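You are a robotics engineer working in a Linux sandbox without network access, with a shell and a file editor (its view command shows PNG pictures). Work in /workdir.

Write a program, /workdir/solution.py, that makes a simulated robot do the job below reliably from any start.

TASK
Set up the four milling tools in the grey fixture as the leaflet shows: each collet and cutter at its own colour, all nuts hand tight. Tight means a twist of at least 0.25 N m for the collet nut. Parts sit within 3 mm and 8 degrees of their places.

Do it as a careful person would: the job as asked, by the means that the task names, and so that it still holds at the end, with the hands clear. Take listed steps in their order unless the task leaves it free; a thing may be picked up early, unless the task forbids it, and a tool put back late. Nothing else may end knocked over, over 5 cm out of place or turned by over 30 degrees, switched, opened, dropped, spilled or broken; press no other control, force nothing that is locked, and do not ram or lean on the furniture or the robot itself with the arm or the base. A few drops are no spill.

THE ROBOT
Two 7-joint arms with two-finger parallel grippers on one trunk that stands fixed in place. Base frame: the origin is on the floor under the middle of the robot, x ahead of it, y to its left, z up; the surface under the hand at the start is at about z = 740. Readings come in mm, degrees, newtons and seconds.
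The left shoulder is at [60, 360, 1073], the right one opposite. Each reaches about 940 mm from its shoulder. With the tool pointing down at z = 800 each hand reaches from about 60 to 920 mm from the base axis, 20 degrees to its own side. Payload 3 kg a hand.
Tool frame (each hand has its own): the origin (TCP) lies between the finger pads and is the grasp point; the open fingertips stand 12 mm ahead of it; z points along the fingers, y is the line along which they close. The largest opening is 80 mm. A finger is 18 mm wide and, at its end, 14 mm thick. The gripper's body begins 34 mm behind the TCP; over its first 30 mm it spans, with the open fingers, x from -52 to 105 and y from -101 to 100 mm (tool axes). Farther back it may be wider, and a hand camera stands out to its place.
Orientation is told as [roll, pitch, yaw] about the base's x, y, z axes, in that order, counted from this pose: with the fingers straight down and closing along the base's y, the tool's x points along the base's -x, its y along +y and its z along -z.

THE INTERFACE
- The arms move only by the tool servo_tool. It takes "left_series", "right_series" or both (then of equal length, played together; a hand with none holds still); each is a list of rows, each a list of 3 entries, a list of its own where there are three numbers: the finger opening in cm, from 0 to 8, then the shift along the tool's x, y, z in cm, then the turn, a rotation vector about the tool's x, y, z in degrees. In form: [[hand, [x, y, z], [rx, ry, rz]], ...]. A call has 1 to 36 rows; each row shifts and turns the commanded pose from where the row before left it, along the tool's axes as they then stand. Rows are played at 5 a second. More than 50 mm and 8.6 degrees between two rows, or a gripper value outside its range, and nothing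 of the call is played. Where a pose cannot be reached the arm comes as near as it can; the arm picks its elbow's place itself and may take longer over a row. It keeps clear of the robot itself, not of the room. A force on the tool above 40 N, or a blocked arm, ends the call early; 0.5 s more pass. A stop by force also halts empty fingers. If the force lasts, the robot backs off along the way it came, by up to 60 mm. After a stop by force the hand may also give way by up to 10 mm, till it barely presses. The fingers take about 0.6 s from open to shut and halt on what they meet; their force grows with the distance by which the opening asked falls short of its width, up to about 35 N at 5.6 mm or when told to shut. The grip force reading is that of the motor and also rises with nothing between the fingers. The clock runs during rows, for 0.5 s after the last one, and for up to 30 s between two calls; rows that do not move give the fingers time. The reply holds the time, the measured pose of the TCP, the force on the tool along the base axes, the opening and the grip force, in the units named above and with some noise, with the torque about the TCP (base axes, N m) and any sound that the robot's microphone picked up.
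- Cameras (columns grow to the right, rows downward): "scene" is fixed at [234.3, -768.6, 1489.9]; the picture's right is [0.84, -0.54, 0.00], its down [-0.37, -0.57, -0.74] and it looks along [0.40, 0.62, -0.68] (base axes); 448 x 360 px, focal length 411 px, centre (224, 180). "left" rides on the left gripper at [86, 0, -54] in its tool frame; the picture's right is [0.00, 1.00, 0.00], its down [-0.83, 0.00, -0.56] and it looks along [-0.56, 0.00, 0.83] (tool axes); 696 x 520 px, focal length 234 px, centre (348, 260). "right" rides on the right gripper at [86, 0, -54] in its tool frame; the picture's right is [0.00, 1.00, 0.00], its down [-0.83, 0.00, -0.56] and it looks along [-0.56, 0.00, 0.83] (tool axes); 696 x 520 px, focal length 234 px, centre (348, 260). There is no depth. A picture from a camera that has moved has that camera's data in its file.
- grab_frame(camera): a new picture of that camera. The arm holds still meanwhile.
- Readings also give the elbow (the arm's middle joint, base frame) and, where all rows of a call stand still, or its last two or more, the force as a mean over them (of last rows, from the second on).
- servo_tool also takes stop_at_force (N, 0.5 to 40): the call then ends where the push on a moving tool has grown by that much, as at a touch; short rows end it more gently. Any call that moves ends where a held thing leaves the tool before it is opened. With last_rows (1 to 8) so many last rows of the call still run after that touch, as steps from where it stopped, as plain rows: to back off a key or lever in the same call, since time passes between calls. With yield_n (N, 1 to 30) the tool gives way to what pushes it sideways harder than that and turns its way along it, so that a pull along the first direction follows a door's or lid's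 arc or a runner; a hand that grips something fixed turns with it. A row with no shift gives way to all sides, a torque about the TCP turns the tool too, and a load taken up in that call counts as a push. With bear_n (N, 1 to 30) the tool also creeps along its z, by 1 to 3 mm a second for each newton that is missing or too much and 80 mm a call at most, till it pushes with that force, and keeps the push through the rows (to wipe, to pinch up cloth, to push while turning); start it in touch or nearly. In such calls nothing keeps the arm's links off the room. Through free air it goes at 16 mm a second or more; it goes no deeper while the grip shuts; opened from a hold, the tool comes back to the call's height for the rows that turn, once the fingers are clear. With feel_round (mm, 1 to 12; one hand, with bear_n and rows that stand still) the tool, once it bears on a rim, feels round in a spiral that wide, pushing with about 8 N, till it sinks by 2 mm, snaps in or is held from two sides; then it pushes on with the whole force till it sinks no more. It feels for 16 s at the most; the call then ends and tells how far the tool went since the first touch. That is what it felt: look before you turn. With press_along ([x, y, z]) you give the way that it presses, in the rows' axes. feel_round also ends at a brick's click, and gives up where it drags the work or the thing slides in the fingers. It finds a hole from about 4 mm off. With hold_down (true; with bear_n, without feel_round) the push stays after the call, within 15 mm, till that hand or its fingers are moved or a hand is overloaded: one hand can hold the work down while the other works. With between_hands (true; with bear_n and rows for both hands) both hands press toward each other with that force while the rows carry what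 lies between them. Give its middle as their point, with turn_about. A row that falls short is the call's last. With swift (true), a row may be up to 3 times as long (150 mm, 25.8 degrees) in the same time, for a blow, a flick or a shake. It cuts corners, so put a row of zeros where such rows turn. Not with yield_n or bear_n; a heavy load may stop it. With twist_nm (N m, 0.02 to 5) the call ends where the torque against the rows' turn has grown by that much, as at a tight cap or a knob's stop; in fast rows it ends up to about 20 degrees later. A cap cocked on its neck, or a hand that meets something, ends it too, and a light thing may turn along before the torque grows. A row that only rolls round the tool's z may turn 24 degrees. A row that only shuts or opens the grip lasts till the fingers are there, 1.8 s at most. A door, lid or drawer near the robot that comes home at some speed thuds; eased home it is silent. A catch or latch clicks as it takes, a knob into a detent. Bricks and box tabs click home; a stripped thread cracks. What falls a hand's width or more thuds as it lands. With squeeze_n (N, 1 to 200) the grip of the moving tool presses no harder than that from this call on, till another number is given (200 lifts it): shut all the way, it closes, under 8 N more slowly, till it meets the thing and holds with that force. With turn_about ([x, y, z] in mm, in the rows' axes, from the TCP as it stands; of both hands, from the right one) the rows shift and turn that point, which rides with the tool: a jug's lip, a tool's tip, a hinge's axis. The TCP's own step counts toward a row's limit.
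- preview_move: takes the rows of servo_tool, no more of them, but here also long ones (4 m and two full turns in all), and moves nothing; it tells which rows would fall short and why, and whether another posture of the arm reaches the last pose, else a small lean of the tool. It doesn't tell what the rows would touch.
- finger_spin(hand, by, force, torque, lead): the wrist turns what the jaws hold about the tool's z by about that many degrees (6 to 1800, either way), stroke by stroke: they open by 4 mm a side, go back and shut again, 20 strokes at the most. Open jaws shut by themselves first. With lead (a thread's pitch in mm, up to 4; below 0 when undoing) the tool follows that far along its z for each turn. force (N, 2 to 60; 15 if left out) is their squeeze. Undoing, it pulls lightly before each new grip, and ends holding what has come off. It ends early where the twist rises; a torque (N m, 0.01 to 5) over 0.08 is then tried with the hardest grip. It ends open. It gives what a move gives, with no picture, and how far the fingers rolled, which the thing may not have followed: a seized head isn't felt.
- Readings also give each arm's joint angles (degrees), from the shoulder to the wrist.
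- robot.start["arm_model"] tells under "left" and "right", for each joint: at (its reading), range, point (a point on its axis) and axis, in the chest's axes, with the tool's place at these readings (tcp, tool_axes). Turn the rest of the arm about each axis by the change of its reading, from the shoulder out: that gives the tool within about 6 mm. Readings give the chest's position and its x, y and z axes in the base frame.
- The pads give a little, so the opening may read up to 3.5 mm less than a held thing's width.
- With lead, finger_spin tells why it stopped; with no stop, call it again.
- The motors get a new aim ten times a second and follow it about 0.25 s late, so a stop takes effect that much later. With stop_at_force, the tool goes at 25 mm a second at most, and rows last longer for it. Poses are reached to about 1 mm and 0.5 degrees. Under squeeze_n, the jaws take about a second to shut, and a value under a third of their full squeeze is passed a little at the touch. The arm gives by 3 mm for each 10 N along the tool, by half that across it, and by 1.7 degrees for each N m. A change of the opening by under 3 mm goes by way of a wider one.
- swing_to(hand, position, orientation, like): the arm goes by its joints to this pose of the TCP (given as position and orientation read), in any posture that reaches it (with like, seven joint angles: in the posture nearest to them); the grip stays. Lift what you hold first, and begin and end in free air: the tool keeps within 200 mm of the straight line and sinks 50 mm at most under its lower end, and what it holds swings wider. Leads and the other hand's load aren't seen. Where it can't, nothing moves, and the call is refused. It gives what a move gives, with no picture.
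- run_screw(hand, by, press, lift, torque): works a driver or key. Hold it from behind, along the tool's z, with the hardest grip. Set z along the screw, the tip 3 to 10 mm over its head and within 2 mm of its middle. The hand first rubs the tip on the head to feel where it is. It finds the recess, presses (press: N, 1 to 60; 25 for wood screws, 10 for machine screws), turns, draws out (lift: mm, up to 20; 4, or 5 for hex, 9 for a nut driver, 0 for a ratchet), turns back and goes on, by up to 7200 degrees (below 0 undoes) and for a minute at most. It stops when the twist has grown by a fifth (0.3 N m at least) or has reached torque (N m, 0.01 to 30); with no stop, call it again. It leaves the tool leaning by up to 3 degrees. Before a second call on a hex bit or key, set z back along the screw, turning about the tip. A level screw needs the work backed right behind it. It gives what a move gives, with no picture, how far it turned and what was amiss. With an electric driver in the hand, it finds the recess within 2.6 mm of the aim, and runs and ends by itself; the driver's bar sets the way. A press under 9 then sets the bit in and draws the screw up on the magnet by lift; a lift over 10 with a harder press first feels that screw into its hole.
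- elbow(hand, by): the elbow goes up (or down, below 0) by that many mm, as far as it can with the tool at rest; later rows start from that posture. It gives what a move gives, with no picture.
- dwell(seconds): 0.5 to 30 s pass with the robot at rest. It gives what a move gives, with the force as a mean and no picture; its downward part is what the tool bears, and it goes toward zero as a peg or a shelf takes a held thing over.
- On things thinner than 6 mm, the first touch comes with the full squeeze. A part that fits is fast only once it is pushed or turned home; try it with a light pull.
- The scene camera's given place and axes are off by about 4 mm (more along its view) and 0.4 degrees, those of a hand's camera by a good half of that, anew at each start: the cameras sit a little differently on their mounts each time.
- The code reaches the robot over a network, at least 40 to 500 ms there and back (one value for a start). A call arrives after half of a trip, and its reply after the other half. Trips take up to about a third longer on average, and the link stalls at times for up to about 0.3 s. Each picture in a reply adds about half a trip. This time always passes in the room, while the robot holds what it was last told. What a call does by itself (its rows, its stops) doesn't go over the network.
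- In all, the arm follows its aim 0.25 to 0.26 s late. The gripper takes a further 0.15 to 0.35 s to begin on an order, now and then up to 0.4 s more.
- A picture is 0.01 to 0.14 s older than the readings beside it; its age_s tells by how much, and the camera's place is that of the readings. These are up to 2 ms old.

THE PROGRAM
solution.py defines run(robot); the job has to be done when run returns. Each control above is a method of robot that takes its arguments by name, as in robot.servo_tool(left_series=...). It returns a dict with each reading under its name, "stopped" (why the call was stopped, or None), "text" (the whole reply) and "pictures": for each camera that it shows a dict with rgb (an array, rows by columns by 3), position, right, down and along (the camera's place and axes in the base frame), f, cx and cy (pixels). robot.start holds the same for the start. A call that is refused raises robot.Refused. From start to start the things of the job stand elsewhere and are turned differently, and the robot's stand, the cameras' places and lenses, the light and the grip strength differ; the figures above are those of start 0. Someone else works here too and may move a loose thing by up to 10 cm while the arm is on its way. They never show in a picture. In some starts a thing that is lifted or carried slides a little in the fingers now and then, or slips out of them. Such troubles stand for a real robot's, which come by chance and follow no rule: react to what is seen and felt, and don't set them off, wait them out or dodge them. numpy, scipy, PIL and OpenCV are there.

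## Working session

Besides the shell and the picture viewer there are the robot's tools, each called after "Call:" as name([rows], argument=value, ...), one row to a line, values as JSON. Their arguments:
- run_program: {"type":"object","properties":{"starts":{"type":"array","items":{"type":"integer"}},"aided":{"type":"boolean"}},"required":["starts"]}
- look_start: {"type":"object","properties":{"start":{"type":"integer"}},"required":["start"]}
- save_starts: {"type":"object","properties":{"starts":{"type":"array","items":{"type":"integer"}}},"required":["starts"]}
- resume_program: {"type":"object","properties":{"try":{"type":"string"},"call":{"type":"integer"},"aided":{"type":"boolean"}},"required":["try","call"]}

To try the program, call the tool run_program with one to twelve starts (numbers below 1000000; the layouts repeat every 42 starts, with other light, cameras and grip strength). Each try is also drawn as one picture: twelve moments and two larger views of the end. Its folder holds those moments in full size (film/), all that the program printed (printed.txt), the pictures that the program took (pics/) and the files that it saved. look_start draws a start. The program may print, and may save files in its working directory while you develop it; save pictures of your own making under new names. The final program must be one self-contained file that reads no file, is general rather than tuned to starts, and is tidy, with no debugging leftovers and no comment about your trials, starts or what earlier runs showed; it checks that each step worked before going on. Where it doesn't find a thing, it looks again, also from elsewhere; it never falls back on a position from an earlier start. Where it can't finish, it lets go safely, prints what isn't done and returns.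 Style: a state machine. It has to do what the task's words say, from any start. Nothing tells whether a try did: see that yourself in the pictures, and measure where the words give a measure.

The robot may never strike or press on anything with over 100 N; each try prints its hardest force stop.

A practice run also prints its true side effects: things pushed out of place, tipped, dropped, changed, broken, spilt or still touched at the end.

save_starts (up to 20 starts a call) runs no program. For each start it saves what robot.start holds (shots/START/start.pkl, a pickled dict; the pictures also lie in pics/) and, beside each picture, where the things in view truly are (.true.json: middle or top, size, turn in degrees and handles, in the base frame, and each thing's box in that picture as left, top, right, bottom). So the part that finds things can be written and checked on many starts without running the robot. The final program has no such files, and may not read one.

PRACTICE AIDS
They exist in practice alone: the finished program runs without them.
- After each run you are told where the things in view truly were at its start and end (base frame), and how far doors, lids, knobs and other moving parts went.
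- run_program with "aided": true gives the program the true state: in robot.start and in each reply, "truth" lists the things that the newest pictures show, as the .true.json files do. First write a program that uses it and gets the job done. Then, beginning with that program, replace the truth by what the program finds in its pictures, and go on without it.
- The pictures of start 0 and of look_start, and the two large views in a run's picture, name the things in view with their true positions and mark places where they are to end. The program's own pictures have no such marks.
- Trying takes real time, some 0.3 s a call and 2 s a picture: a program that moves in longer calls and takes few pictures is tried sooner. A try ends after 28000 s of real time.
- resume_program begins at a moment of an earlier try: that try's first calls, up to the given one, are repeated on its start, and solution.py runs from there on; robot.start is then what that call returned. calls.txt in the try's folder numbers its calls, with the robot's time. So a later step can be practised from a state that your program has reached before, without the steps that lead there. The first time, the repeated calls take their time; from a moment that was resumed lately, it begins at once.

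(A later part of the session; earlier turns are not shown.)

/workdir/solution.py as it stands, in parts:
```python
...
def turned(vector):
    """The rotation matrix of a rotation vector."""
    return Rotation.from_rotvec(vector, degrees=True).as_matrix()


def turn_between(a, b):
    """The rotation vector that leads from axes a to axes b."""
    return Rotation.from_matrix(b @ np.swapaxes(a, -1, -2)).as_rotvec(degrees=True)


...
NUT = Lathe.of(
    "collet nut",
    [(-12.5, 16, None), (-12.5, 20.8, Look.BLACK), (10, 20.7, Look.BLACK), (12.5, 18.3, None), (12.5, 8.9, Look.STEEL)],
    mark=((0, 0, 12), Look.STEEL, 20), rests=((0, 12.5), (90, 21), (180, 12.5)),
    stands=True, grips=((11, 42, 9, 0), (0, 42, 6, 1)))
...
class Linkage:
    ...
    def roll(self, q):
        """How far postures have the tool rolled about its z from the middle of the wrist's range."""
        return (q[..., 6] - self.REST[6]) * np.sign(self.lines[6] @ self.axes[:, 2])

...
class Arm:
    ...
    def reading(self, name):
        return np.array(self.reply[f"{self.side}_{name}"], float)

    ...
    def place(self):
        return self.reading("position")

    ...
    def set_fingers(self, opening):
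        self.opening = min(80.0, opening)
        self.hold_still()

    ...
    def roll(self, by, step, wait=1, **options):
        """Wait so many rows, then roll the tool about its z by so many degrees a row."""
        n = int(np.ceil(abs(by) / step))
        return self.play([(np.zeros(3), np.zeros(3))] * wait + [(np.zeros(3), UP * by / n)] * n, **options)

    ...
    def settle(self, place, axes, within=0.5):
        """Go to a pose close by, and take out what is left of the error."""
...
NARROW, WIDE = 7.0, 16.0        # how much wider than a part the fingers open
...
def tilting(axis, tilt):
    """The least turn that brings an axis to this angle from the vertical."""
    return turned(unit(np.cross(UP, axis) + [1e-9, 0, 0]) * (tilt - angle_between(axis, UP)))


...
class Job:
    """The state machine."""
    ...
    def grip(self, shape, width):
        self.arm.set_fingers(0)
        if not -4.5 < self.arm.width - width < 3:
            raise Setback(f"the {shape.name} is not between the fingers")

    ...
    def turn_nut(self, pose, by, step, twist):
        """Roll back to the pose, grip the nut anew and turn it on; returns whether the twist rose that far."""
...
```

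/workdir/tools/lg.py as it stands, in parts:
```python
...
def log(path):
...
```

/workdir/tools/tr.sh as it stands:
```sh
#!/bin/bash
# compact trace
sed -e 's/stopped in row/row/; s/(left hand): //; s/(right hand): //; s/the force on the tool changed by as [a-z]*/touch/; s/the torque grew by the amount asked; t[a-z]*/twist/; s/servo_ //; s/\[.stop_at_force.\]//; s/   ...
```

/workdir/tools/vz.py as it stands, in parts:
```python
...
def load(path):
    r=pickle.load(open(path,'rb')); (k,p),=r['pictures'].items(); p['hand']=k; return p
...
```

```bash
cd /workdir; tools/tr.sh runs/017_start15 | sed -n '150,400p' | grep -v ' see #' | cut -c1-130
```

```text
 #615 row 22 touch z 902.5 F [-0.3, 0.0, -0.1] w 15.0 
#617 t=1217 check
 #620 row 24 touch z 928.3 F [-1.1, -0.2, 0.5] w 0.0 
 proud 0.3 err [-0.1 -1.1 -0. ] tilt 0.0/0
#621 t=1227 pick red cutter [ 641.3 -381.6 780.8] right cost 0.5 w12 lean 0 RED
#631 t=1243 insert
 #640 row 21 touch z 902.1 F [0.7, -1.0, 0.2] w 11.4 
#642 t=1260 check
 #645 row 25 touch z 926.2 F [0.2, -0.3, 0.5] w 0.0 
 proud 0.2 err [0.1 1.1 0. ] tilt 0.0/0
#646 t=1270 pick nut [749.4 -44.8 752.5] right cost 2.2 w42 lean 10 BLUE
#656 t=1290 insert
 #663 row 29 touch z 893.4 F [-1.5, -0.8, -1.3] w 40.8 
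#665 t=1307 check
 #668 row 23 touch z 904.7 F [0.4, 0.5, 0.0] w 27.9 
 proud 6.2 err [-0.1 -0.1 -6. ] tilt 0.0/0
#669 t=1317 tighten
 #677 ['twist_nm'] None z 891.0 F [1.9, -2.0, 0.3] w 40.6 
 #681 ['twist_nm'] None z 889.5 F [-0.1, 0.8, -0.4] w 41.5 
 #684 ['twist_nm'] None z 889.9 F [-1.4, 2.5, 0.0] w 41.7 
 #688 ['twist_nm'] None z 890.2 F [0.1, 0.3, -2.3] w 41.2 
 #693 ['twist_nm'] None z 890.7 F [-2.3, -1.0, 0.3] w 40.5 
 #697 ['twist_nm'] row 12 twist z 889.9 F [-0.2, -0.2, 0.6] w 41.4 
 #700 ['twist_nm'] None z 889.9 F [0.5, 0.3, -0.6] w 41.6 
 #703 ['twist_nm'] None z 889.9 F [0.6, -0.8, 2.2] w 40.8 
 #708 ['twist_nm'] row 4 twist z 892.1 F [0.0, 0.9, 0.5] w 41.4 
 #711 ['twist_nm'] None z 892.0 F [0.5, -1.3, 0.3] w 41.3 
 #715 ['twist_nm'] None z 890.2 F [0.6, -1.6, 0.2] w 41.2 
 #718 ['twist_nm'] row 6 twist z 890.3 F [0.9, -2.7, -0.4] w 41.6 
 #722 ['twist_nm'] None z 891.4 F [-0.6, -0.3, -0.2] w 41.6 
 #727 ['twist_nm'] None z 891.0 F [-0.5, 2.9, 0.4] w 41.5 
 #730 ['twist_nm'] row 4 twist z 891.5 F [-1.2, 0.0, -0.1] w 41.4 
 #735 ['twist_nm'] None z 890.3 F [-0.7, -0.8, 0.1] w 41.7 
 #738 ['twist_nm'] None z 890.2 F [0.6, -1.7, -0.6] w 41.5 
#740 t=1488 check
 #743 row 24 touch z 898.8 F [-0.1, 0.1, -0.6] w 28.6 
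 proud 0.3 err [-0.1 -0.1 -0. ] tilt 0.0/0
#744 t=1498 tighten
 #751 ['twist_nm'] row 4 twist z 892.1 F [0.5, 1.4, 0.1] w 41.4 
 #755 ['twist_nm'] None z 890.0 F [-0.3, 2.6, -0.7] w 41.5 
 #758 ['twist_nm'] row 4 twist z 889.8 F [2.4, 0.9, -0.2] w 41.7 
#760 t=1529 check
 #763 row 24 touch z 898.7 F [-0.4, 0.0, -0.2] w 28.5 
 proud 0.2 err [-0.1 -0.1 -0. ] tilt 0.0/0
#764 t=1538 pick nut [742.5 33.4 752.6] left cost 2.3 w42 lean 10 RED
#776 t=1562 insert
 #784 row 30 touch z 891.0 F [0.2, -0.3, -0.2] w 41.7 
#786 t=1582 check
 #789 row 23 touch z 904.5 F [0.3, -0.6, 0.9] w 27.7 
 proud 6.0 err [-0.9 1.1 -6. ] tilt 0.0/0
#790 t=1591 tighten
 #797 ['twist_nm'] None z 890.3 F [-0.6, 0.3, 0.6] w 41.5 
 #800 ['twist_nm'] None z 890.2 F [1.6, 0.8, 0.0] w 42.0 
 #804 ['twist_nm'] None z 891.5 F [0.7, -4.2, 0.4] w 40.9 
 #809 ['twist_nm'] None z 890.6 F [1.1, 0.8, 0.1] w 40.4 
 #815 ['twist_nm'] None z 890.8 F [0.5, -0.5, -0.2] w 41.0 
 #818 ['twist_nm'] row 9 twist z 891.0 F [0.6, -1.2, -0.2] w 41.7 
 #821 ['twist_nm'] None z 891.5 F [3.6, -1.6, -1.7] w 40.2 
 #825 ['twist_nm'] row 12 twist z 891.3 F [1.0, -0.4, 0.2] w 40.3 
#827 t=1680 check
 #830 row 24 touch z 898.7 F [-0.4, 0.1, 0.9] w 28.5 
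 proud 0.2 err [-0.9 1.1 0. ] tilt 0.0/0
#831 t=1690 pick nut [ 830.9 -118. 752.4] right cost 4.0 w42 lean 10 GREEN
#844 t=1714 insert
 #851 row 30 touch z 890.0 F [-1.4, -0.9, -1.9] w 41.2 
#853 t=1731 check
 #856 row 23 touch z 904.9 F [0.4, -0.3, 0.2] w 28.3 
 proud 6.4 err [-1.4 0.3 -6. ] tilt 0.0/0
#857 t=1741 tighten
 #865 ['twist_nm'] None z 890.2 F [2.8, -1.4, 0.2] w 41.6 
 #870 ['twist_nm'] None z 890.7 F [-0.6, -0.1, -0.2] w 41.2 
 #874 ['twist_nm'] None z 890.1 F [3.1, 0.3, -0.4] w 40.6 
 #878 ['twist_nm'] None z 890.3 F [-1.4, 0.4, -2.2] w 41.1 
 #881 ['twist_nm'] None z 891.4 F [1.3, -0.2, -0.2] w 41.5 
 #884 ['twist_nm'] row 12 twist z 891.9 F [1.0, 0.7, 0.4] w 40.9 
 #887 ['twist_nm'] None z 891.8 F [0.6, 0.2, 0.6] w 41.3 
 #892 ['twist_nm'] None z 891.0 F [1.8, -3.4, 0.3] w 40.9 
 #896 ['twist_nm'] row 4 twist z 891.3 F [1.7, -2.0, 0.2] w 41.4 
 #899 ['twist_nm'] None z 891.3 F [-2.1, 1.4, -0.3] w 41.3 
 #902 ['twist_nm'] None z 891.3 F [0.0, -0.2, -0.2] w 40.9 
 #905 ['twist_nm'] row 4 twist z 891.2 F [2.2, 0.1, -0.9] w 41.8 
 #909 ['twist_nm'] None z 890.1 F [-0.1, 0.7, 0.2] w 41.4 
 #912 ['twist_nm'] None z 889.9 F [-0.3, -0.5, -0.1] w 40.6 
 #915 ['twist_nm'] row 4 twist z 891.0 F [-3.7, -0.7, 1.8] w 40.9 
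 #919 ['twist_nm'] None z 890.6 F [-1.6, 2.9, 1.4] w 40.8 
 #922 ['twist_nm'] None z 890.1 F [-2.9, 0.9, 0.9] w 40.5 
#924 t=1906 check
 #927 row 26 touch z 898.9 F [0.6, -0.2, 0.6] w 28.5 
 proud 0.4 err [-0.4 0.3 -0. ] tilt 0.0/0
#928 t=1915 tighten
 #934 ['twist_nm'] row 4 twist z 892.5 F [0.6, -1.0, 0.3] w 41.4 
 #937 ['twist_nm'] None z 892.4 F [0.4, -1.9, 2.7] w 41.5 
 #941 ['twist_nm'] None z 890.6 F [-0.2, 0.6, 1.2] w 40.6 
 #944 ['twist_nm'] row 7 twist z 891.0 F [0.2, -1.2, 0.1] w 41.4 
 #947 ['twist_nm'] None z 890.5 F [0.3, -0.7, -0.1] w 41.2 
 #950 ['twist_nm'] None z 890.7 F [-0.4, -0.8, 0.3] w 40.9 
 #953 ['twist_nm'] row 4 twist z 890.7 F [1.3, -0.7, -0.1] w 41.3 
 #956 ['twist_nm'] None z 890.6 F [0.2, -4.2, 2.4] w 41.5 
 #959 ['twist_nm'] None z 891.0 F [2.2, -1.0, 1.4] w 41.1 
 #962 ['twist_nm'] row 4 twist z 890.8 F [2.9, 1.0, 0.0] w 41.8 
 #965 ['twist_nm'] None z 890.4 F [-0.1, 1.5, 3.4] w 41.4 
 #970 ['twist_nm'] None z 891.2 F [-0.5, -0.5, 2.4] w 41.1 
 #973 ['twist_nm'] row 4 twist z 891.7 F [-1.9, -2.7, 1.9] w 41.3 
 #976 ['twist_nm'] None z 891.7 F [-0.8, 1.4, -0.4] w 40.9 
 #979 ['twist_nm'] None z 891.9 F [0.7, -0.9, -0.1] w 40.2 
 #983 ['twist_nm'] row 4 twist z 890.8 F [-1.2, -0.9, 1.3] w 40.4 
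 #986 ['twist_nm'] None z 891.2 F [0.8, -1.5, 0.5] w 41.1 
 #989 ['twist_nm'] None z 890.9 F [-2.3, -1.3, -0.4] w 40.2 
 #992 ['twist_nm'] row 4 twist z 891.1 F [-1.2, -0.1, 0.2] w 41.5 
 #995 ['twist_nm'] None z 890.8 F [-0.3, -3.3, 1.2] w 41.3 
 #998 ['twist_nm'] None z 890.8 F [-0.7, 0.1, -0.3] w 40.8 
 #1001 ['twist_nm'] row 4 twist z 890.4 F [-1.4, 0.0, -0.5] w 40.7 
 #1004 ['twist_nm'] None z 890.6 F [0.9, -1.4, 0.5] w 41.6 
 #1007 ['twist_nm'] None z 890.6 F [-1.6, -1.1, 2.6] w 41.2 
 #1011 ['twist_nm'] row 4 twist z 892.1 F [2.8, -2.7, 0.0] w 41.5 
 #1016 ['twist_nm'] None z 889.9 F [-1.5, 1.2, 0.5] w 41.0 
 #1020 ['twist_nm'] None z 890.6 F [1.3, -2.5, -0.1] w 40.7 
#1022 t=2143 check
 #1025 row 24 touch z 898.6 F [-0.2, 0.5, 0.6] w 27.8 
 proud 0.1 err [-0.4 0.3 -0. ] tilt 0.0/0
#1026 t=2153 tighten
 #1031 ['twist_nm'] row 4 twist z 891.5 F [0.4, 0.0, 1.0] w 41.6 
 #1035 ['twist_nm'] None z 890.2 F [1.1, 0.1, -0.1] w 41.5 
 #1038 ['twist_nm'] None z 890.5 F [-0.5, 0.4, -0.8] w 41.1 
 #1041 ['twist_nm'] row 5 twist z 890.4 F [1.0, 0.8, 0.0] w 41.5 
 #1045 ['twist_nm'] None z 891.3 F [1.0, 1.0, -0.9] w 41.1 
 #1049 ['twist_nm'] None z 890.1 F [0.2, -1.8, 0.0] w 41.2 
 #1054 ['twist_nm'] row 3 twist z 890.4 F [1.3, 1.7, 1.1] w 41.3 
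 #1057 ['twist_nm'] None z 889.7 F [-2.7, 1.7, 0.7] w 41.7 
 #1060 ['twist_nm'] None z 889.9 F [-0.7, -0.5, -2.4] w 41.0 
 #1063 ['twist_nm'] row 4 twist z 890.1 F [0.3, 0.0, 0.7] w 41.5 
 #1067 ['twist_nm'] None z 891.9 F [-0.1, -1.9, 0.4] w 41.5 
 #1073 ['twist_nm'] row 4 twist z 891.1 F [-0.2, 0.8, -0.5] w 41.6 
#1075 t=2263 check
 #1078 row 24 touch z 898.7 F [-0.1, -0.1, 0.4] w 28.2 
 proud 0.2 err [-0.4 0.3 -0. ] tilt 0.0/0
#1079 t=2273 pick nut [824.5 -35.7 752.5] right cost 6.8 w42 lean 10 YELLOW
 SETBACK the nut has slipped out of the hand
#1089 t=2292 recover
#1091 t=2295 survey
 found 3 1 least 0.74 [array([ 0.4, 1.2, 0.8, 0.1, -0.2, 0.1]), array([-1.9, 2.5, 2.9, 0.4, 0.1, 0. ])]
#1143 t=2372 pick nut [825.9 -35.4 752.5] right cost 12.1 w42 lean 20 YELLOW
#1155 t=2401 insert
 #1164 row 31 touch z 891.5 F [0.1, -0.1, -2.3] w 40.5 
#1166 t=2421 check
 #1169 row 22 touch z 904.8 F [-0.3, 0.3, 0.6] w 28.6 
 proud 6.3 err [ 0.4 0.7 -6. ] tilt 0.0/0
#1170 t=2431 tighten
 #1178 ['twist_nm'] None z 890.4 F [1.0, -1.5, -1.1] w 40.5 
 #1181 ['twist_nm'] None z 890.2 F [1.7, 0.6, -0.7] w 41.4 
 #1185 ['twist_nm'] None z 889.7 F [-0.8, -1.2, -4.7] w 42.1 
 #1190 ['twist_nm'] None z 890.6 F [2.1, -0.9, 0.0] w 41.6 
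 #1194 ['twist_nm'] None z 890.6 F [1.2, 0.0, -0.7] w 40.4 
 #1197 ['twist_nm'] row 10 twist z 892.3 F [-0.9, -1.9, 1.2] w 41.7 
 #1202 ['twist_nm'] None z 890.9 F [2.2, -1.1, -0.3] w 41.1 
 #1207 ['twist_nm'] None z 889.9 F [-0.4, -0.9, -0.3] w 41.0 
 #1211 ['twist_nm'] row 4 twist z 890.6 F [0.0, -2.1, -0.2] w 41.7 
 #1214 ['twist_nm'] None z 890.5 F [-0.3, -3.0, 0.3] w 41.7 
 #1218 ['twist_nm'] None z 890.8 F [-0.8, 2.0, 1.5] w 40.8 
 #1222 ['twist_nm'] row 3 twist z 891.1 F [0.3, -1.5, 0.6] w 41.4 
 #1225 ['twist_nm'] None z 890.7 F [1.7, -1.6, -0.5] w 41.7 
 #1228 ['twist_nm'] None z 891.1 F [1.1, 1.3, -0.5] w 41.1 
 #1232 ['twist_nm'] row 3 twist z 890.9 F [0.3, -2.6, -0.9] w 41.6 
 #1235 ['twist_nm'] None z 890.7 F [-0.5, 0.3, 0.2] w 41.6 
 #1238 ['twist_nm'] None z 891.1 F [1.6, 0.3, -0.1] w 41.2 
#1240 t=2601 check
 #1243 row 25 touch z 898.9 F [0.2, 0.2, 0.5] w 28.0 
 proud 0.4 err [-0.6 0.7 0. ] tilt 0.0/0
#1244 t=2611 tighten
 #1253 ['twist_nm'] row 4 twist z 891.6 F [-0.2, -0.4, 0.5] w 41.3 
 #1256 ['twist_nm'] None z 891.3 F [-0.8, -2.4, -0.3] w 41.6 
 #1260 ['twist_nm'] None z 890.8 F [0.5, -0.7, 2.0] w 41.2 
 #1263 ['twist_nm'] row 4 twist z 890.7 F [-1.7, -0.2, -0.2] w 41.3 
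 #1268 ['twist_nm'] None z 891.3 F [-1.5, 0.1, -1.1] w 41.6 
 #1271 ['twist_nm'] row 4 twist z 891.0 F [0.4, -1.2, -0.3] w 41.2 
#1273 t=2670 check
 #1276 row 25 touch z 898.9 F [-0.7, -0.2, 0.5] w 28.2 
 proud 0.4 err [-0.6 0.7 0. ] tilt 0.0/0
#1277 t=2680 finish
end #1279 t=2685 setbacks 3
```

View /workdir/runs/017_start15/film.png

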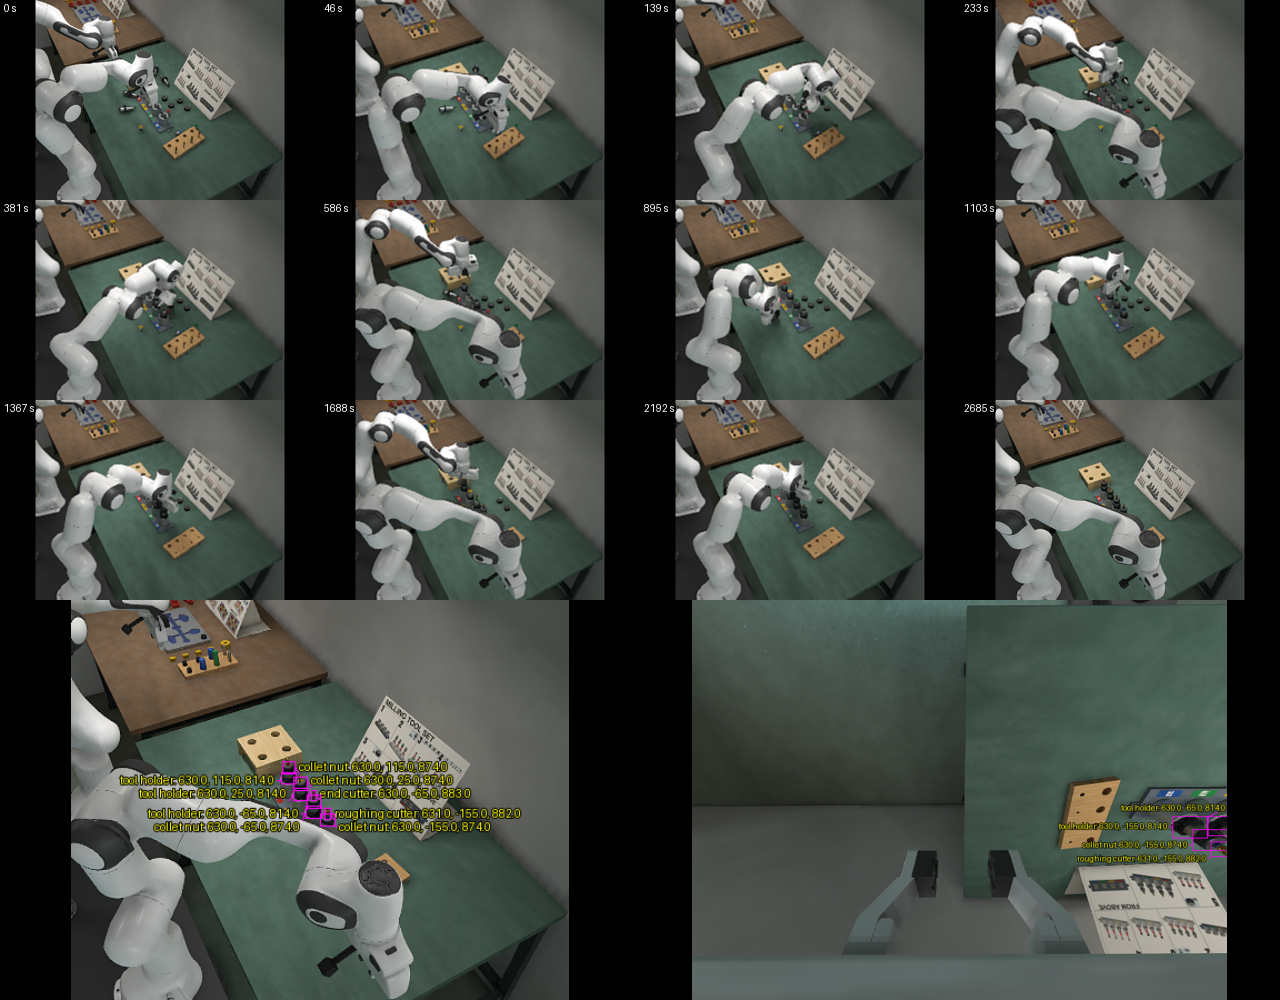

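```bash
cd /workdir; cat tools/lg.py; cat > tools/tq.py <<'E'
import sys,pickle,numpy as np
f=open(sys.argv[1]+'/log.pkl','rb'); a,b=int(sys.argv[2]),int(sys.argv[3]); n=-1
while True:
    try: name,k,r=pickle.load(f)
    except EOFError: break
    if 'refused' in r: continue
    n+=1
    if a<=n<=b and 'twist_nm' in k:
        h='left' if 'left_series' in k else 'right'
        rows=k[h+'_series']
        print(n,h[0],k['twist_nm'],len(rows),round(rows[-1][2][2],1),(r['stopped'] or '')[:18],'T',r[h+'_torque'],'grip',r[h+'_grasp_force'],'w',r[h+'_gripper_width'],'yaw',r[h+'_orientation'][2],'z',r[h+'_position'][2],r.get('sound',''))
E
python3 tools/tq.py runs/017_start15 690 925; echo; python3 tools/tq.py runs/017_start12 0 2000 | grep -v ' 0.4 '
```

```text
import pickle,cv2,numpy as np
def log(path):
    out=[]
    with open(path if path.endswith('.pkl') else path+'/log.pkl','rb') as f:
        while True:
            try: n,k,r=pickle.load(f)
            except EOFError: break
            for p in r.get('pictures',{}).values(): p['rgb']=cv2.imdecode(p['rgb'],1)
            out.append((n,k,r))
    return out
def pics(L): 
    return [dict(p,hand=c) for n,k,r in L if n=='grab_frame' for c,p in r['pictures'].items()]
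def truth(L):
    out=[]
    for n,k,r in L:
        for t in r.get('truth',[]) or []:
            if not any(o['name']==t['name'] and np.linalg.norm(np.subtract(o['centre'],t['centre']))<3 for o in out): out.append(t)
    return out
693 r 0.33 12 24.0  T [-0.05, 0.04, 0.0] grip 19.3 w 40.5 yaw -63.9 z 890.7 
697 r 0.33 12 24.0 stopped in row 12  T [0.06, -0.09, -0.01] grip 20.3 w 41.4 yaw -32.1 z 889.9 
700 r 0.5 21 2.0  T [0.09, -0.07, 0.15] grip 19.8 w 41.6 yaw 160.4 z 889.9 
703 r 0.33 15 1.0  T [-0.02, 0.01, 0.08] grip 19.2 w 40.8 yaw -174.4 z 889.9 
708 r 0.33 12 24.0 stopped in row 4 ( T [0.02, 0.02, 0.02] grip 19.5 w 41.4 yaw 146.1 z 892.1 
711 r 0.5 21 2.0  T [-0.01, -0.02, 0.17] grip 20.0 w 41.3 yaw 160.4 z 892.0 
715 r 0.33 15 1.0  T [0.01, 0.0, 0.12] grip 19.7 w 41.2 yaw -174.1 z 890.2 
718 r 0.33 12 24.0 stopped in row 6 ( T [-0.02, -0.02, 0.01] grip 19.8 w 41.6 yaw 114.5 z 890.3 
722 r 0.5 21 2.0  T [-0.01, 0.01, 0.22] grip 19.9 w 41.6 yaw 160.3 z 891.4 
727 r 0.33 15 1.0  T [0.04, 0.04, 0.14] grip 19.9 w 41.5 yaw -173.6 z 891.0 
730 r 0.33 12 24.0 stopped in row 4 ( T [0.02, 0.03, 0.0] grip 19.5 w 41.4 yaw 143.2 z 891.5 
735 r 0.5 21 2.0  T [0.02, -0.01, 0.19] grip 19.9 w 41.7 yaw 160.2 z 890.3 
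738 r 0.33 15 1.0  T [0.01, -0.02, 0.17] grip 20.2 w 41.5 yaw -174.0 z 890.2 
751 r 0.33 12 24.0 stopped in row 4 ( T [-0.03, 0.01, 0.0] grip 19.9 w 41.4 yaw 142.2 z 892.1 
755 r 0.5 21 2.0  T [0.0, -0.01, 0.17] grip 19.7 w 41.5 yaw 160.1 z 890.0 
758 r 0.33 15 1.0 stopped in row 4 ( T [-0.01, 0.02, 0.0] grip 19.7 w 41.7 yaw -160.6 z 889.8 
797 l 0.33 12 24.0  T [-0.01, 0.05, -0.04] grip 20.0 w 41.5 yaw 156.2 z 890.3 
800 l 0.33 12 24.0  T [0.13, -0.09, -0.03] grip 19.9 w 42.0 yaw 155.8 z 890.2 
804 l 0.33 12 24.0  T [-0.19, -0.01, 0.01] grip 19.8 w 40.9 yaw 155.8 z 891.5 
809 l 0.33 12 24.0  T [0.12, -0.05, 0.02] grip 19.4 w 40.4 yaw 156.1 z 890.6 
815 l 0.33 12 24.0  T [0.08, -0.03, -0.01] grip 19.6 w 41.0 yaw 156.3 z 890.8 
818 l 0.33 12 24.0 stopped in row 9 ( T [0.04, 0.0, -0.04] grip 19.8 w 41.7 yaw -105.0 z 891.0 
821 l 0.5 21 2.0  T [-0.01, -0.08, 0.3] grip 18.4 w 40.2 yaw 20.9 z 891.5 
825 l 0.33 15 1.0 stopped in row 12  T [0.06, 0.07, -0.03] grip 19.7 w 40.3 yaw 50.9 z 891.3 
865 r 0.33 12 24.0  T [0.01, -0.08, -0.02] grip 19.7 w 41.6 yaw -54.0 z 890.2 
870 r 0.33 12 24.0  T [0.08, -0.02, 0.01] grip 20.3 w 41.2 yaw -54.1 z 890.7 
874 r 0.33 12 24.0  T [0.06, -0.11, 0.06] grip 20.1 w 40.6 yaw -55.0 z 890.1 
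878 r 0.33 12 24.0  T [0.02, 0.05, 0.04] grip 20.2 w 41.1 yaw -54.5 z 890.3 
881 r 0.33 12 24.0  T [-0.03, -0.06, -0.05] grip 19.7 w 41.5 yaw -54.1 z 891.4 
884 r 0.33 12 24.0 stopped in row 12  T [0.02, -0.09, -0.02] grip 18.4 w 40.9 yaw -52.8 z 891.9 
887 r 0.5 21 2.0  T [0.01, -0.01, 0.14] grip 19.9 w 41.3 yaw 170.5 z 891.8 
892 r 0.33 15 1.0  T [-0.03, -0.02, 0.12] grip 19.1 w 40.9 yaw -163.6 z 891.0 
896 r 0.33 12 24.0 stopped in row 4 ( T [0.02, -0.04, 0.0] grip 19.9 w 41.4 yaw -176.0 z 891.3 
899 r 0.5 21 2.0  T [0.06, 0.04, 0.13] grip 19.6 w 41.3 yaw 170.4 z 891.3 
902 r 0.33 15 1.0  T [-0.02, -0.02, 0.06] grip 18.3 w 40.9 yaw -164.0 z 891.3 
905 r 0.33 12 24.0 stopped in row 4 ( T [-0.07, -0.03, -0.21] grip 19.9 w 41.8 yaw 179.8 z 891.2 
909 r 0.5 21 2.0  T [-0.04, 0.02, 0.07] grip 20.0 w 41.4 yaw 169.9 z 890.1 
912 r 0.33 15 1.0  T [0.02, -0.01, 0.05] grip 18.3 w 40.6 yaw -164.3 z 889.9 
915 r 0.33 12 24.0 stopped in row 4 ( T [-0.04, 0.05, -0.15] grip 18.2 w 40.9 yaw -178.6 z 891.0 
919 r 0.5 21 2.0  T [-0.01, 0.0, 0.0] grip 20.0 w 40.8 yaw 169.7 z 890.6 
922 r 0.33 15 1.0  T [-0.02, 0.03, 0.01] grip 17.2 w 40.5 yaw -163.6 z 890.1 

527 r 0.33 12 24.0  T [0.01, 0.02, -0.02] grip 29.2 w 40.6 yaw -63.9 z 890.1 
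530 r 0.33 12 24.0  T [0.01, -0.01, 0.0] grip 28.8 w 41.4 yaw -63.6 z 889.5 
533 r 0.33 12 24.0  T [0.03, -0.01, -0.01] grip 28.9 w 41.8 yaw -64.4 z 889.8 
536 r 0.33 12 24.0  T [0.0, 0.0, -0.02] grip 29.1 w 41.4 yaw -64.1 z 890.0 
539 r 0.33 12 24.0  T [-0.01, 0.0, 0.03] grip 29.1 w 40.4 yaw -63.7 z 889.6 
542 r 0.33 12 24.0 stopped in row 9 ( T [0.07, 0.12, -0.2] grip 28.9 w 41.1 yaw 48.9 z 891.7 
547 r 0.5 21 2.0 stopped in row 14  T [0.03, 0.0, 0.05] grip 25.7 w 40.4 yaw 179.1 z 890.0 
551 r 0.33 15 1.0 stopped in row 4 ( T [-0.03, 0.02, 0.05] grip 29.4 w 41.6 yaw -160.6 z 891.2 
586 r 0.33 12 24.0  T [-0.01, -0.07, -0.01] grip 29.2 w 41.5 yaw -54.1 z 890.5 
590 r 0.33 12 24.0  T [-0.11, 0.12, -0.05] grip 28.7 w 41.5 yaw -54.6 z 890.4 
593 r 0.33 12 24.0  T [-0.01, -0.03, 0.01] grip 29.5 w 40.2 yaw -53.6 z 889.9 
596 r 0.33 12 24.0  T [-0.07, 0.08, 0.04] grip 28.9 w 41.2 yaw -54.3 z 890.0 
599 r 0.33 12 24.0  T [-0.17, 0.14, 0.01] grip 28.6 w 41.5 yaw -54.1 z 889.8 
603 r 0.33 12 24.0 stopped in row 10  T [0.05, 0.0, -0.02] grip 27.5 w 41.2 yaw 26.9 z 890.9 
607 r 0.5 21 2.0 stopped in row 6 ( T [0.12, 0.01, 0.02] grip 29.2 w 41.0 yaw -154.9 z 891.0 
610 r 0.33 15 1.0 stopped in row 5 ( T [0.12, 0.04, 0.03] grip 29.2 w 40.2 yaw -151.2 z 891.1 
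650 l 0.33 12 24.0  T [0.02, 0.06, -0.05] grip 27.2 w 40.3 yaw 156.3 z 890.1 
653 l 0.33 12 24.0  T [0.04, -0.06, -0.01] grip 29.0 w 41.1 yaw 155.9 z 890.0 
656 l 0.33 12 24.0  T [0.08, -0.04, 0.03] grip 29.4 w 41.7 yaw 156.2 z 890.2 
660 l 0.33 12 24.0  T [-0.11, 0.01, 0.0] grip 28.8 w 41.5 yaw 156.4 z 890.1 
664 l 0.33 12 24.0  T [-0.07, 0.02, -0.06] grip 27.0 w 40.5 yaw 155.6 z 890.8 
667 l 0.33 12 24.0 stopped in row 9 ( T [-0.01, 0.08, -0.07] grip 29.0 w 41.5 yaw -96.7 z 891.4 
672 l 0.5 21 2.0 stopped in row 6 ( T [-0.04, -0.08, -0.01] grip 29.1 w 41.0 yaw 55.1 z 891.4 
675 l 0.33 15 1.0 stopped in row 5 ( T [0.09, 0.07, 0.02] grip 29.1 w 40.6 yaw 58.1 z 891.5 
715 r 0.33 12 24.0  T [-0.05, -0.03, 0.01] grip 29.1 w 41.7 yaw -54.2 z 889.8 
718 r 0.33 12 24.0  T [-0.08, 0.05, 0.08] grip 29.4 w 41.5 yaw -54.0 z 890.0 
721 r 0.33 12 24.0  T [0.01, 0.02, 0.0] grip 28.8 w 40.3 yaw -54.1 z 889.7 
724 r 0.33 12 24.0  T [0.03, -0.09, 0.05] grip 28.9 w 40.9 yaw -54.2 z 891.2 
727 r 0.33 12 24.0  T [0.03, 0.01, -0.03] grip 29.1 w 41.4 yaw -53.8 z 889.8 
730 r 0.33 12 24.0 stopped in row 10  T [-0.05, -0.07, -0.18] grip 26.9 w 41.3 yaw 45.9 z 890.8 
733 r 0.5 21 2.0 stopped in row 9 ( T [-0.03, -0.01, 0.01] grip 27.1 w 40.5 yaw -160.6 z 890.4 
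736 r 0.33 15 1.0 stopped in row 13  T [0.02, 0.05, 0.02] grip 26.2 w 40.0 yaw -159.7 z 890.6 
```

```bash
cd /workdir; cat > /tmp/a.py <<'E'
import sys,pickle,numpy as np,glob
for d in sorted(glob.glob('runs/*')):
    try: f=open(d+'/log.pkl','rb')
    except: continue
    g={'left':[], 'right':[]}; last=None
    while True:
        try: name,k,r=pickle.load(f)
        except Exception: break
        for h in g:
            if h+'_grasp_force' in r and r[h+'_grasp_force']>8: g[h].append(r[h+'_grasp_force'])
        if r.get('truth'): last=r['truth']
    print(d,{h:(round(np.median(v),1),round(max(v),1)) for h,v in g.items() if v})
print([t for t in last if 'nut' in t['name']][:2])
E
python3 /tmp/a.py; grep -n -A12 'NUT = ' src/b_shapes.py; tail -5 runs/017_start15/calls.txt
```

```text
runs/011_start1 {}
runs/011_start12 {}
runs/011_start13 {}
runs/011_start15 {}
runs/011_start18 {}
runs/011_start2 {}
runs/011_start24 {}
runs/011_start32 {}
runs/011_start35 {}
runs/011_start38 {}
runs/011_start4 {}
runs/011_start41 {}
runs/012_start0 {'left': (np.float64(34.9), 36.1), 'right': (np.float64(35.0), 35.7)}
runs/013_start2 {'left': (np.float64(32.0), 32.7), 'right': (np.float64(31.9), 32.6)}
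runs/013_start24 {'left': (np.float64(26.9), 27.6), 'right': (np.float64(27.0), 27.9)}
runs/014_start1 {'left': (np.float64(26.9), 27.6), 'right': (np.float64(27.0), 27.6)}
runs/015_start1 {'right': (np.float64(27.0), 27.9)}
runs/016_start1 {'right': (np.float64(27.1), 27.6)}
runs/017_start12 {'left': (np.float64(28.9), 29.6), 'right': (np.float64(28.9), 29.7)}
runs/017_start15 {'left': (np.float64(20.0), 20.7), 'right': (np.float64(19.9), 20.8)}
[{'name': 'collet nut', 'centre': [630.0, 115.0, 874.0], 'size': [42.0, 42.0, 25.0], 'yaw': -114.0, 'tilt': 0, 'foot_top_z': [861.0, 886.0]}, {'name': 'collet nut', 'centre': [630.0, -155.0, 874.0], 'size': [42.0, 42.0, 25.0], 'yaw': -137.0, 'tilt': 0, 'foot_top_z': [861.0, 886.0]}]
266:NUT = Lathe.of(
267-    "collet nut",
268-    [(-12.5, 16, None), (-12.5, 20.8, Look.BLACK), (10, 20.7, Look.BLACK), (12.5, 18.3, None), (12.5, 8.9, Look.STEEL)],
269-    mark=((0, 0, 12), Look.STEEL, 20), rests=((0, 12.5), (90, 21), (180, 12.5)),
270-    stands=True, grips=((11, 42, 9, 0), (0, 42, 6, 1)))
271-SHANKS = dict(zip(COLOURS, (3, 4, 5, 6)))
272-HEADS = dict(zip(COLOURS, ([(13.5, 4.4), (22, 6), (26.6, 5.6), (31, 2.6)], [(14.3, 6.7), (20.5, 7), (36, 1.9)],
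273-                           [(13.5, 5.7), (35, 5.7)], [(14.3, 7.8), (33, 7.4)])))
274-COLLETS = {colour: collet_shape(colour, SHANKS[colour]) for colour in COLOURS}
275-CUTTERS = {colour: cutter_shape(colour, SHANKS[colour], HEADS[colour]) for colour in COLOURS}
276-
277-
278-# ---------------------------------------------------------------- the hand
1275 2672.5 s servo_tool
1276 2678.4 s servo_tool
1277 2680.0 s servo_tool
1278 2682.5 s swing_to
1279 2685.1 s swing_to
```

```bash
cd /workdir; cat src/*.py > solution.py; cat >> solution.py <<'E'

def run(robot):
    from types import SimpleNamespace as NS
    job=Job(robot); arm=job.arm=job.arms[1]
    axes=tilting(-arm.axes[:,2],0)@arm.axes@turned([0,0,-264])
    pose=NS(places=np.r_[arm.place[:2],891.0],axes=axes,widths=42)
    def yaw():
        r=robot.grab_frame(camera='right')
        c=[t for t in r['truth'] if 'nut' in t['name'] and t['centre'][2]>800]
        return [(t['yaw'],t['centre'][2]) for t in c]
    def go(by,step,tw,look=True):
        s=job.turn_nut(pose,by,step,tw)
        print(by,step,tw,'stop' if s else 'NO',(arm.reply['stopped'] or '')[11:18],'turned',round(turn_between(arm.axes,pose.axes)[2],1),arm.reading('torque')[2],yaw() if look else '',flush=True)
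        return s
    print(yaw())
    # slow approach to the seat
    go(200,24,0.3)
    for i in range(4):
        if go(40,2,0.15): break
    go(30,1,0.2); go(30,1,0.25); go(30,1,0.28); go(40,2,0.5); go(40,2,0.5); go(48,8,0.5); go(48,8,0.5); go(48,24,0.5); go(48,24,0.5); go(72,24,0.5)
    for tw in (0.26,0.28,0.30):
        for st in (1,4):
            for _ in range(2): go(16,st,tw,False)
    go(24,4,0.35,False); go(48,8,0.4,False); go(48,24,0.42,False)
    print(yaw())
    def back(tw):
        arm.opening=42+WIDE; arm.settle(pose.places,pose.axes@turned([0,0,30]),1.3); job.grip(NUT,42)
        s=arm.roll(-10,1,twist_nm=tw); print('back',tw,'stop' if s else 'NO',yaw(),flush=True); return s
    for tw in (0.15,0.2,0.23,0.26,0.29,0.32):
        if not back(tw): break
E
grep -n 'def tilting' -A10 src/*.py | head -30
```

```text
src/e_plan.py:129:def tilting(axis, tilt):
src/e_plan.py-130-    """The least turn that brings an axis to this angle from the vertical."""
src/e_plan.py-131-    return turned(unit(np.cross(UP, axis) + [1e-9, 0, 0]) * (tilt - angle_between(axis, UP)))
src/e_plan.py-132-
src/e_plan.py-133-
src/e_plan.py-134-def drops_of(arm, held, width, target, solids, budget=np.inf):
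src/e_plan.py-135-    """The poses at which the arm can bring a held part (given in the tool's frame) to a target."""
src/e_plan.py-136-    axes = turned(np.outer(YAWS, UP)) @ tilting(FINGERS_DOWN @ held.axis, target.tilt) @ FINGERS_DOWN
src/e_plan.py-137-    zeros, pointing_away = np.zeros(len(YAWS)), (axes @ held.axis)[:, 0] + np.sin(np.radians(target.tilt))
src/e_plan.py-138-    poses = Poses(target.origin - axes @ held.origin, axes, width + zeros, zeros, target.cost + pointing_away)
src/e_plan.py-139-    return in_reach(arm, with_room(poses.from_above(85).under(budget), solids).under(budget), solids)
```

Call:
resume_program(try="017_start15", call=693, aided=true)

```text
start 15: the program ran to its end; ended at 1594 s after 125 calls; force stops 4, the hardest at 55 N; side effects: tool nut1 is still touched; picture: runs/018_start15/film.png
truly, at the start (base frame, mm): tool holder middle [473.0, 58.0, 763.0], turned 161.0 degrees; red collet middle [697.0, -100.0, 757.0], turned -52.0 degrees; ball nose cutter middle [640.0, -383.0, 779.0], turned -171.0 degrees; tool holder middle [831.0, 177.0, 763.0], turned 88.0 degrees; yellow collet middle [482.0, -132.0, 757.0], turned -13.0 degrees; taper cutter middle [759.0, -364.0, 781.0], turned -171.0 degrees; tool holder middle [821.0, 315.0, 763.0], turned 55.0 degrees; green collet middle [790.0, -288.0, 757.0], turned -61.0 degrees; end cutter middle [581.0, -392.0, 781.0], turned -171.0 degrees; tool holder middle [551.0, 169.0, 763.0], turned 134.0 degrees; blue collet middle [667.0, -268.0, 751.0], turned 59.0 degrees; roughing cutter middle [699.0, -373.0, 780.0], turned -171.0 degrees; collet nut middle [743.0, 33.0, 752.0], turned -94.0 degrees; collet nut middle [750.0, -46.0, 752.0], turned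 -90.0 degrees; collet nut middle [825.0, -37.0, 752.0], turned 49.0 degrees; collet nut middle [831.0, -119.0, 752.0], turned -88.0 degrees
truly, at the end (base frame, mm): tool holder middle [630.0, -155.0, 814.0], turned 92.0 degrees; red collet middle [630.0, 115.0, 786.0], turned 83.0 degrees; ball nose cutter middle [630.0, 115.0, 789.0], turned -117.0 degrees; tool holder middle [483.0, -34.0, 765.0], turned 126.0 degrees; yellow collet middle [630.0, 25.0, 786.0], turned 21.0 degrees; taper cutter middle [871.0, -471.0, 746.0], turned -94.0 degrees; tool holder middle [468.0, 40.0, 761.0], turned 164.0 degrees; green collet middle [630.0, -65.0, 786.0], turned -37.0 degrees; end cutter middle [630.0, -65.0, 790.0], turned -110.0 degrees; tool holder middle [449.0, -3.0, 762.0], turned 106.0 degrees; blue collet middle [380.0, -29.0, 751.0], turned -124.0 degrees; roughing cutter middle [720.0, -349.0, 767.0], turned 146.0 degrees; collet nut middle [743.0, 33.0, 752.0], turned -94.0 degrees; collet nut middle [630.0, -154.0, 874.0], turned -77.0 degrees; collet nut middle [825.0, -37.0, 752.0], turned 49.0 degrees; collet nut middle [831.0, -119.0, 752.0], turned -88.0 degrees
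[(41.0, 875.0)]
200 24 0.3 stop row 8 ( turned 124.5 -0.11 [(-62.0, 874.0)]
40 2 0.15 stop row 8 ( turned 11.2 -0.01 [(-67.0, 874.0)]
30 1 0.2 stop row 17  turned 13.3 0.01 [(-68.0, 874.0)]
30 1 0.25 stop row 17  turned 13.7 0.01 [(-69.0, 875.0)]
30 1 0.28 stop row 18  turned 15.8 0.01 [(-71.0, 874.0)]
40 2 0.5 NO  turned 39.5 0.25 [(-81.0, 874.0)]
40 2 0.5 NO  turned 40.1 0.21 [(-81.0, 874.0)]
48 8 0.5 NO  turned 48.3 0.13 [(-81.0, 874.0)]
48 8 0.5 NO  turned 48.1 0.1 [(-81.0, 874.0)]
48 24 0.5 NO  turned 47.9 0.03 [(-81.0, 874.0)]
48 24 0.5 NO  turned 48.1 0.11 [(-81.0, 874.0)]
72 24 0.5 NO  turned 72.0 0.24 [(-81.0, 875.0)]
16 1 0.26 stop row 4 ( turned 0.7 0.0 
16 1 0.26 stop row 4 ( turned 0.6 0.01 
16 4 0.26 stop row 3 ( turned 0.8 0.0 
16 4 0.26 stop row 4 ( turned 5.3 -0.02 
16 1 0.28 stop row 7 ( turned 4.2 -0.02 
16 1 0.28 stop row 4 ( turned 0.2 0.0 
16 4 0.28 stop row 3 ( turned 1.3 -0.09 
16 4 0.28 stop row 4 ( turned 5.8 -0.01 
16 1 0.3 stop row 7 ( turned 3.9 0.01 
16 1 0.3 stop row 4 ( turned 0.3 0.01 
16 4 0.3 stop row 4 ( turned 2.1 -0.02 
16 4 0.3 stop row 4 ( turned 5.4 -0.06 
24 4 0.35 NO  turned 24.1 0.0 
48 8 0.4 NO  turned 47.7 0.07 
48 24 0.42 NO  turned 48.3 0.08 
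[(-81.0, 874.0)]
back 0.15 stop [(-78.0, 874.0)]
back 0.2 stop [(-78.0, 875.0)]
back 0.23 stop [(-77.0, 874.0)]
back 0.26 stop [(-77.0, 874.0)]
back 0.29 stop [(-78.0, 874.0)]
back 0.32 stop [(-77.0, 874.0)]
```

```bash
cd /workdir; sed -n '694,730p' runs/018_start15/calls.txt | tr '\n' ';'; cat src/*.py > solution.py; cat >> solution.py <<'E'

def run(robot):
    from types import SimpleNamespace as NS
    job=Job(robot); arm=job.arm=job.arms[1]
    axes=tilting(-arm.axes[:,2],0)@arm.axes@turned([0,0,-264])
    pose=NS(places=np.r_[arm.place[:2],891.0],axes=axes,widths=42)
    def yaw():
        r=robot.grab_frame(camera='right')
        return [t['yaw'] for t in r['truth'] if 'nut' in t['name'] and t['centre'][2]>800]+[t['yaw'] for t in r['truth'] if 'holder' in t['name'] and t['centre'][2]>800]
    def go(by,step,tw,sep=True):
        out=[]
        if sep: arm.set_fingers(42+WIDE); out+=['open',yaw()]
        arm.opening=42+WIDE
        ahead = (turn_between(arm.axes, pose.axes)[2] + 20) % 360 - 20
        if ahead>2: arm.roll(-ahead,24)
        arm.settle(pose.places,pose.axes,1.3); out+=['back',yaw()]
        job.grip(NUT,42); out+=['grip',yaw()]
        s=arm.roll(by,step,twist_nm=tw)
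        print(by,step,tw,*out,'stop' if s else 'NO',(arm.reply['stopped'] or '')[11:18],'turned',round(turn_between(arm.axes,pose.axes)[2],1),arm.reading('torque')[2],yaw(),flush=True)
        return s
    print(yaw())
    go(60,24,0.3,False); go(140,24,0.3); go(40,2,0.15); go(30,1,0.2); go(30,1,0.25,False); go(30,1,0.28); go(40,2,0.5); go(14,1,0.28); go(14,1,0.28,False)
E
```

```text
694 1371.3 s grab_frame;695 1375.3 s servo_tool;696 1376.3 s servo_tool;697 1377.7 s servo_tool;698 1380.0 s servo_tool;699 1380.3 s grab_frame;700 1383.1 s servo_tool;701 1384.0 s servo_tool;702 1386.0 s servo_tool;703 1388.7 s servo_tool;704 1389.0 s grab_frame;705 1390.8 s servo_tool;706 1392.6 s servo_tool;707 1397.5 s servo_tool;708 1397.8 s grab_frame;709 1399.5 s servo_tool;710 1400.5 s servo_tool;711 1402.4 s servo_tool;712 1407.2 s servo_tool;713 1407.5 s grab_frame;714 1409.2 s servo_tool;715 1411.1 s servo_tool;716 1416.9 s servo_tool;717 1417.2 s grab_frame;718 1418.7 s servo_tool;719 1420.6 s servo_tool;720 1427.2 s servo_tool;721 1427.5 s grab_frame;722 1429.6 s servo_tool;723 1431.7 s servo_tool;724 1437.5 s servo_tool;725 1437.8 s grab_frame;726 1440.0 s servo_tool;727 1441.9 s servo_tool;728 1444.9 s servo_tool;729 1445.1 s grab_frame;730 1447.3 s servo_tool;
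```

Call:
resume_program(try="017_start15", call=693, aided=true)

```text
start 15: the program ran to its end; ended at 1444 s after 68 calls; force stops 0; side effects: tool nut1 is still touched; picture: runs/019_start15/film.png
truly, at the start (base frame, mm): tool holder middle [473.0, 58.0, 763.0], turned 161.0 degrees; red collet middle [697.0, -100.0, 757.0], turned -52.0 degrees; ball nose cutter middle [640.0, -383.0, 779.0], turned -171.0 degrees; tool holder middle [831.0, 177.0, 763.0], turned 88.0 degrees; yellow collet middle [482.0, -132.0, 757.0], turned -13.0 degrees; taper cutter middle [759.0, -364.0, 781.0], turned -171.0 degrees; tool holder middle [821.0, 315.0, 763.0], turned 55.0 degrees; green collet middle [790.0, -288.0, 757.0], turned -61.0 degrees; end cutter middle [581.0, -392.0, 781.0], turned -171.0 degrees; tool holder middle [551.0, 169.0, 763.0], turned 134.0 degrees; blue collet middle [667.0, -268.0, 751.0], turned 59.0 degrees; roughing cutter middle [699.0, -373.0, 780.0], turned -171.0 degrees; collet nut middle [743.0, 33.0, 752.0], turned -94.0 degrees; collet nut middle [750.0, -46.0, 752.0], turned -90.0 degrees; collet nut middle [825.0, -37.0, 752.0], turned 49.0 degrees; collet nut middle [831.0, -119.0, 752.0], turned -88.0 degrees
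truly, at the end (base frame, mm): tool holder middle [630.0, -155.0, 814.0], turned 89.0 degrees; ball nose cutter middle [630.0, 115.0, 789.0], turned -117.0 degrees; tool holder middle [483.0, -34.0, 765.0], turned 126.0 degrees; yellow collet middle [630.0, 25.0, 786.0], turned 21.0 degrees; taper cutter middle [871.0, -471.0, 746.0], turned -94.0 degrees; tool holder middle [468.0, 40.0, 761.0], turned 164.0 degrees; green collet middle [630.0, -65.0, 786.0], turned -37.0 degrees; end cutter middle [630.0, -65.0, 790.0], turned -110.0 degrees; tool holder middle [449.0, -3.0, 762.0], turned 106.0 degrees; blue collet middle [380.0, -29.0, 751.0], turned -124.0 degrees; roughing cutter middle [720.0, -349.0, 767.0], turned 146.0 degrees; collet nut middle [743.0, 33.0, 752.0], turned -94.0 degrees; collet nut middle [630.0, -155.0, 874.0], turned -80.0 degrees; collet nut middle [825.0, -37.0, 752.0], turned 49.0 degrees; collet nut middle [831.0, -119.0, 752.0], turned -88.0 degrees; collet block middle [665.0, -348.0, 750.0], turned -81.0 degrees
[41.0, 89.0]
60 24 0.3 back [41.0, 89.0] grip [41.0, 88.0] NO  turned 60.4 -0.01 [-20.0, 88.0]
140 24 0.3 open [-20.0, 88.0] back [-20.0, 88.0] grip [-20.0, 88.0] stop row 7 ( turned 123.1 0.03 [-77.0, 92.0]
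40 2 0.15 open [-77.0, 92.0] back [-77.0, 92.0] grip [-77.0, 92.0] stop row 5 ( turned 4.0 -0.05 [-80.0, 89.0]
30 1 0.2 open [-80.0, 89.0] back [-80.0, 89.0] grip [-80.0, 89.0] stop row 4 ( turned 0.9 0.0 [-81.0, 89.0]
30 1 0.25 back [-80.0, 89.0] grip [-81.0, 89.0] stop row 4 ( turned 0.9 0.01 [-81.0, 88.0]
30 1 0.28 open [-81.0, 88.0] back [-81.0, 88.0] grip [-81.0, 88.0] stop row 4 ( turned 0.2 0.01 [-80.0, 89.0]
40 2 0.5 open [-80.0, 89.0] back [-80.0, 89.0] grip [-80.0, 89.0] NO  turned 39.9 0.28 [-81.0, 88.0]
14 1 0.28 open [-81.0, 88.0] back [-81.0, 88.0] grip [-81.0, 88.0] stop row 4 ( turned 0.3 0.01 [-81.0, 88.0]
14 1 0.28 back [-81.0, 88.0] grip [-81.0, 88.0] stop row 4 ( turned 0.9 0.03 [-80.0, 89.0]
```

```bash
cd /workdir; python3 - <<'E'
s=open('solution.py').read()
i=s.rindex('    go(60,24,0.3,False)')
s=s[:i]+'''    go(90,24,0.3); go(10,2,0.1); go(40,2,0.15); go(30,1,0.2); go(30,1,0.25); go(30,1,0.28); go(30,1,0.28); go(30,1,0.31); go(40,2,0.5); go(14,1,0.28)
'''
open('solution.py','w').write(s)
E
```

```text
(no output)
```

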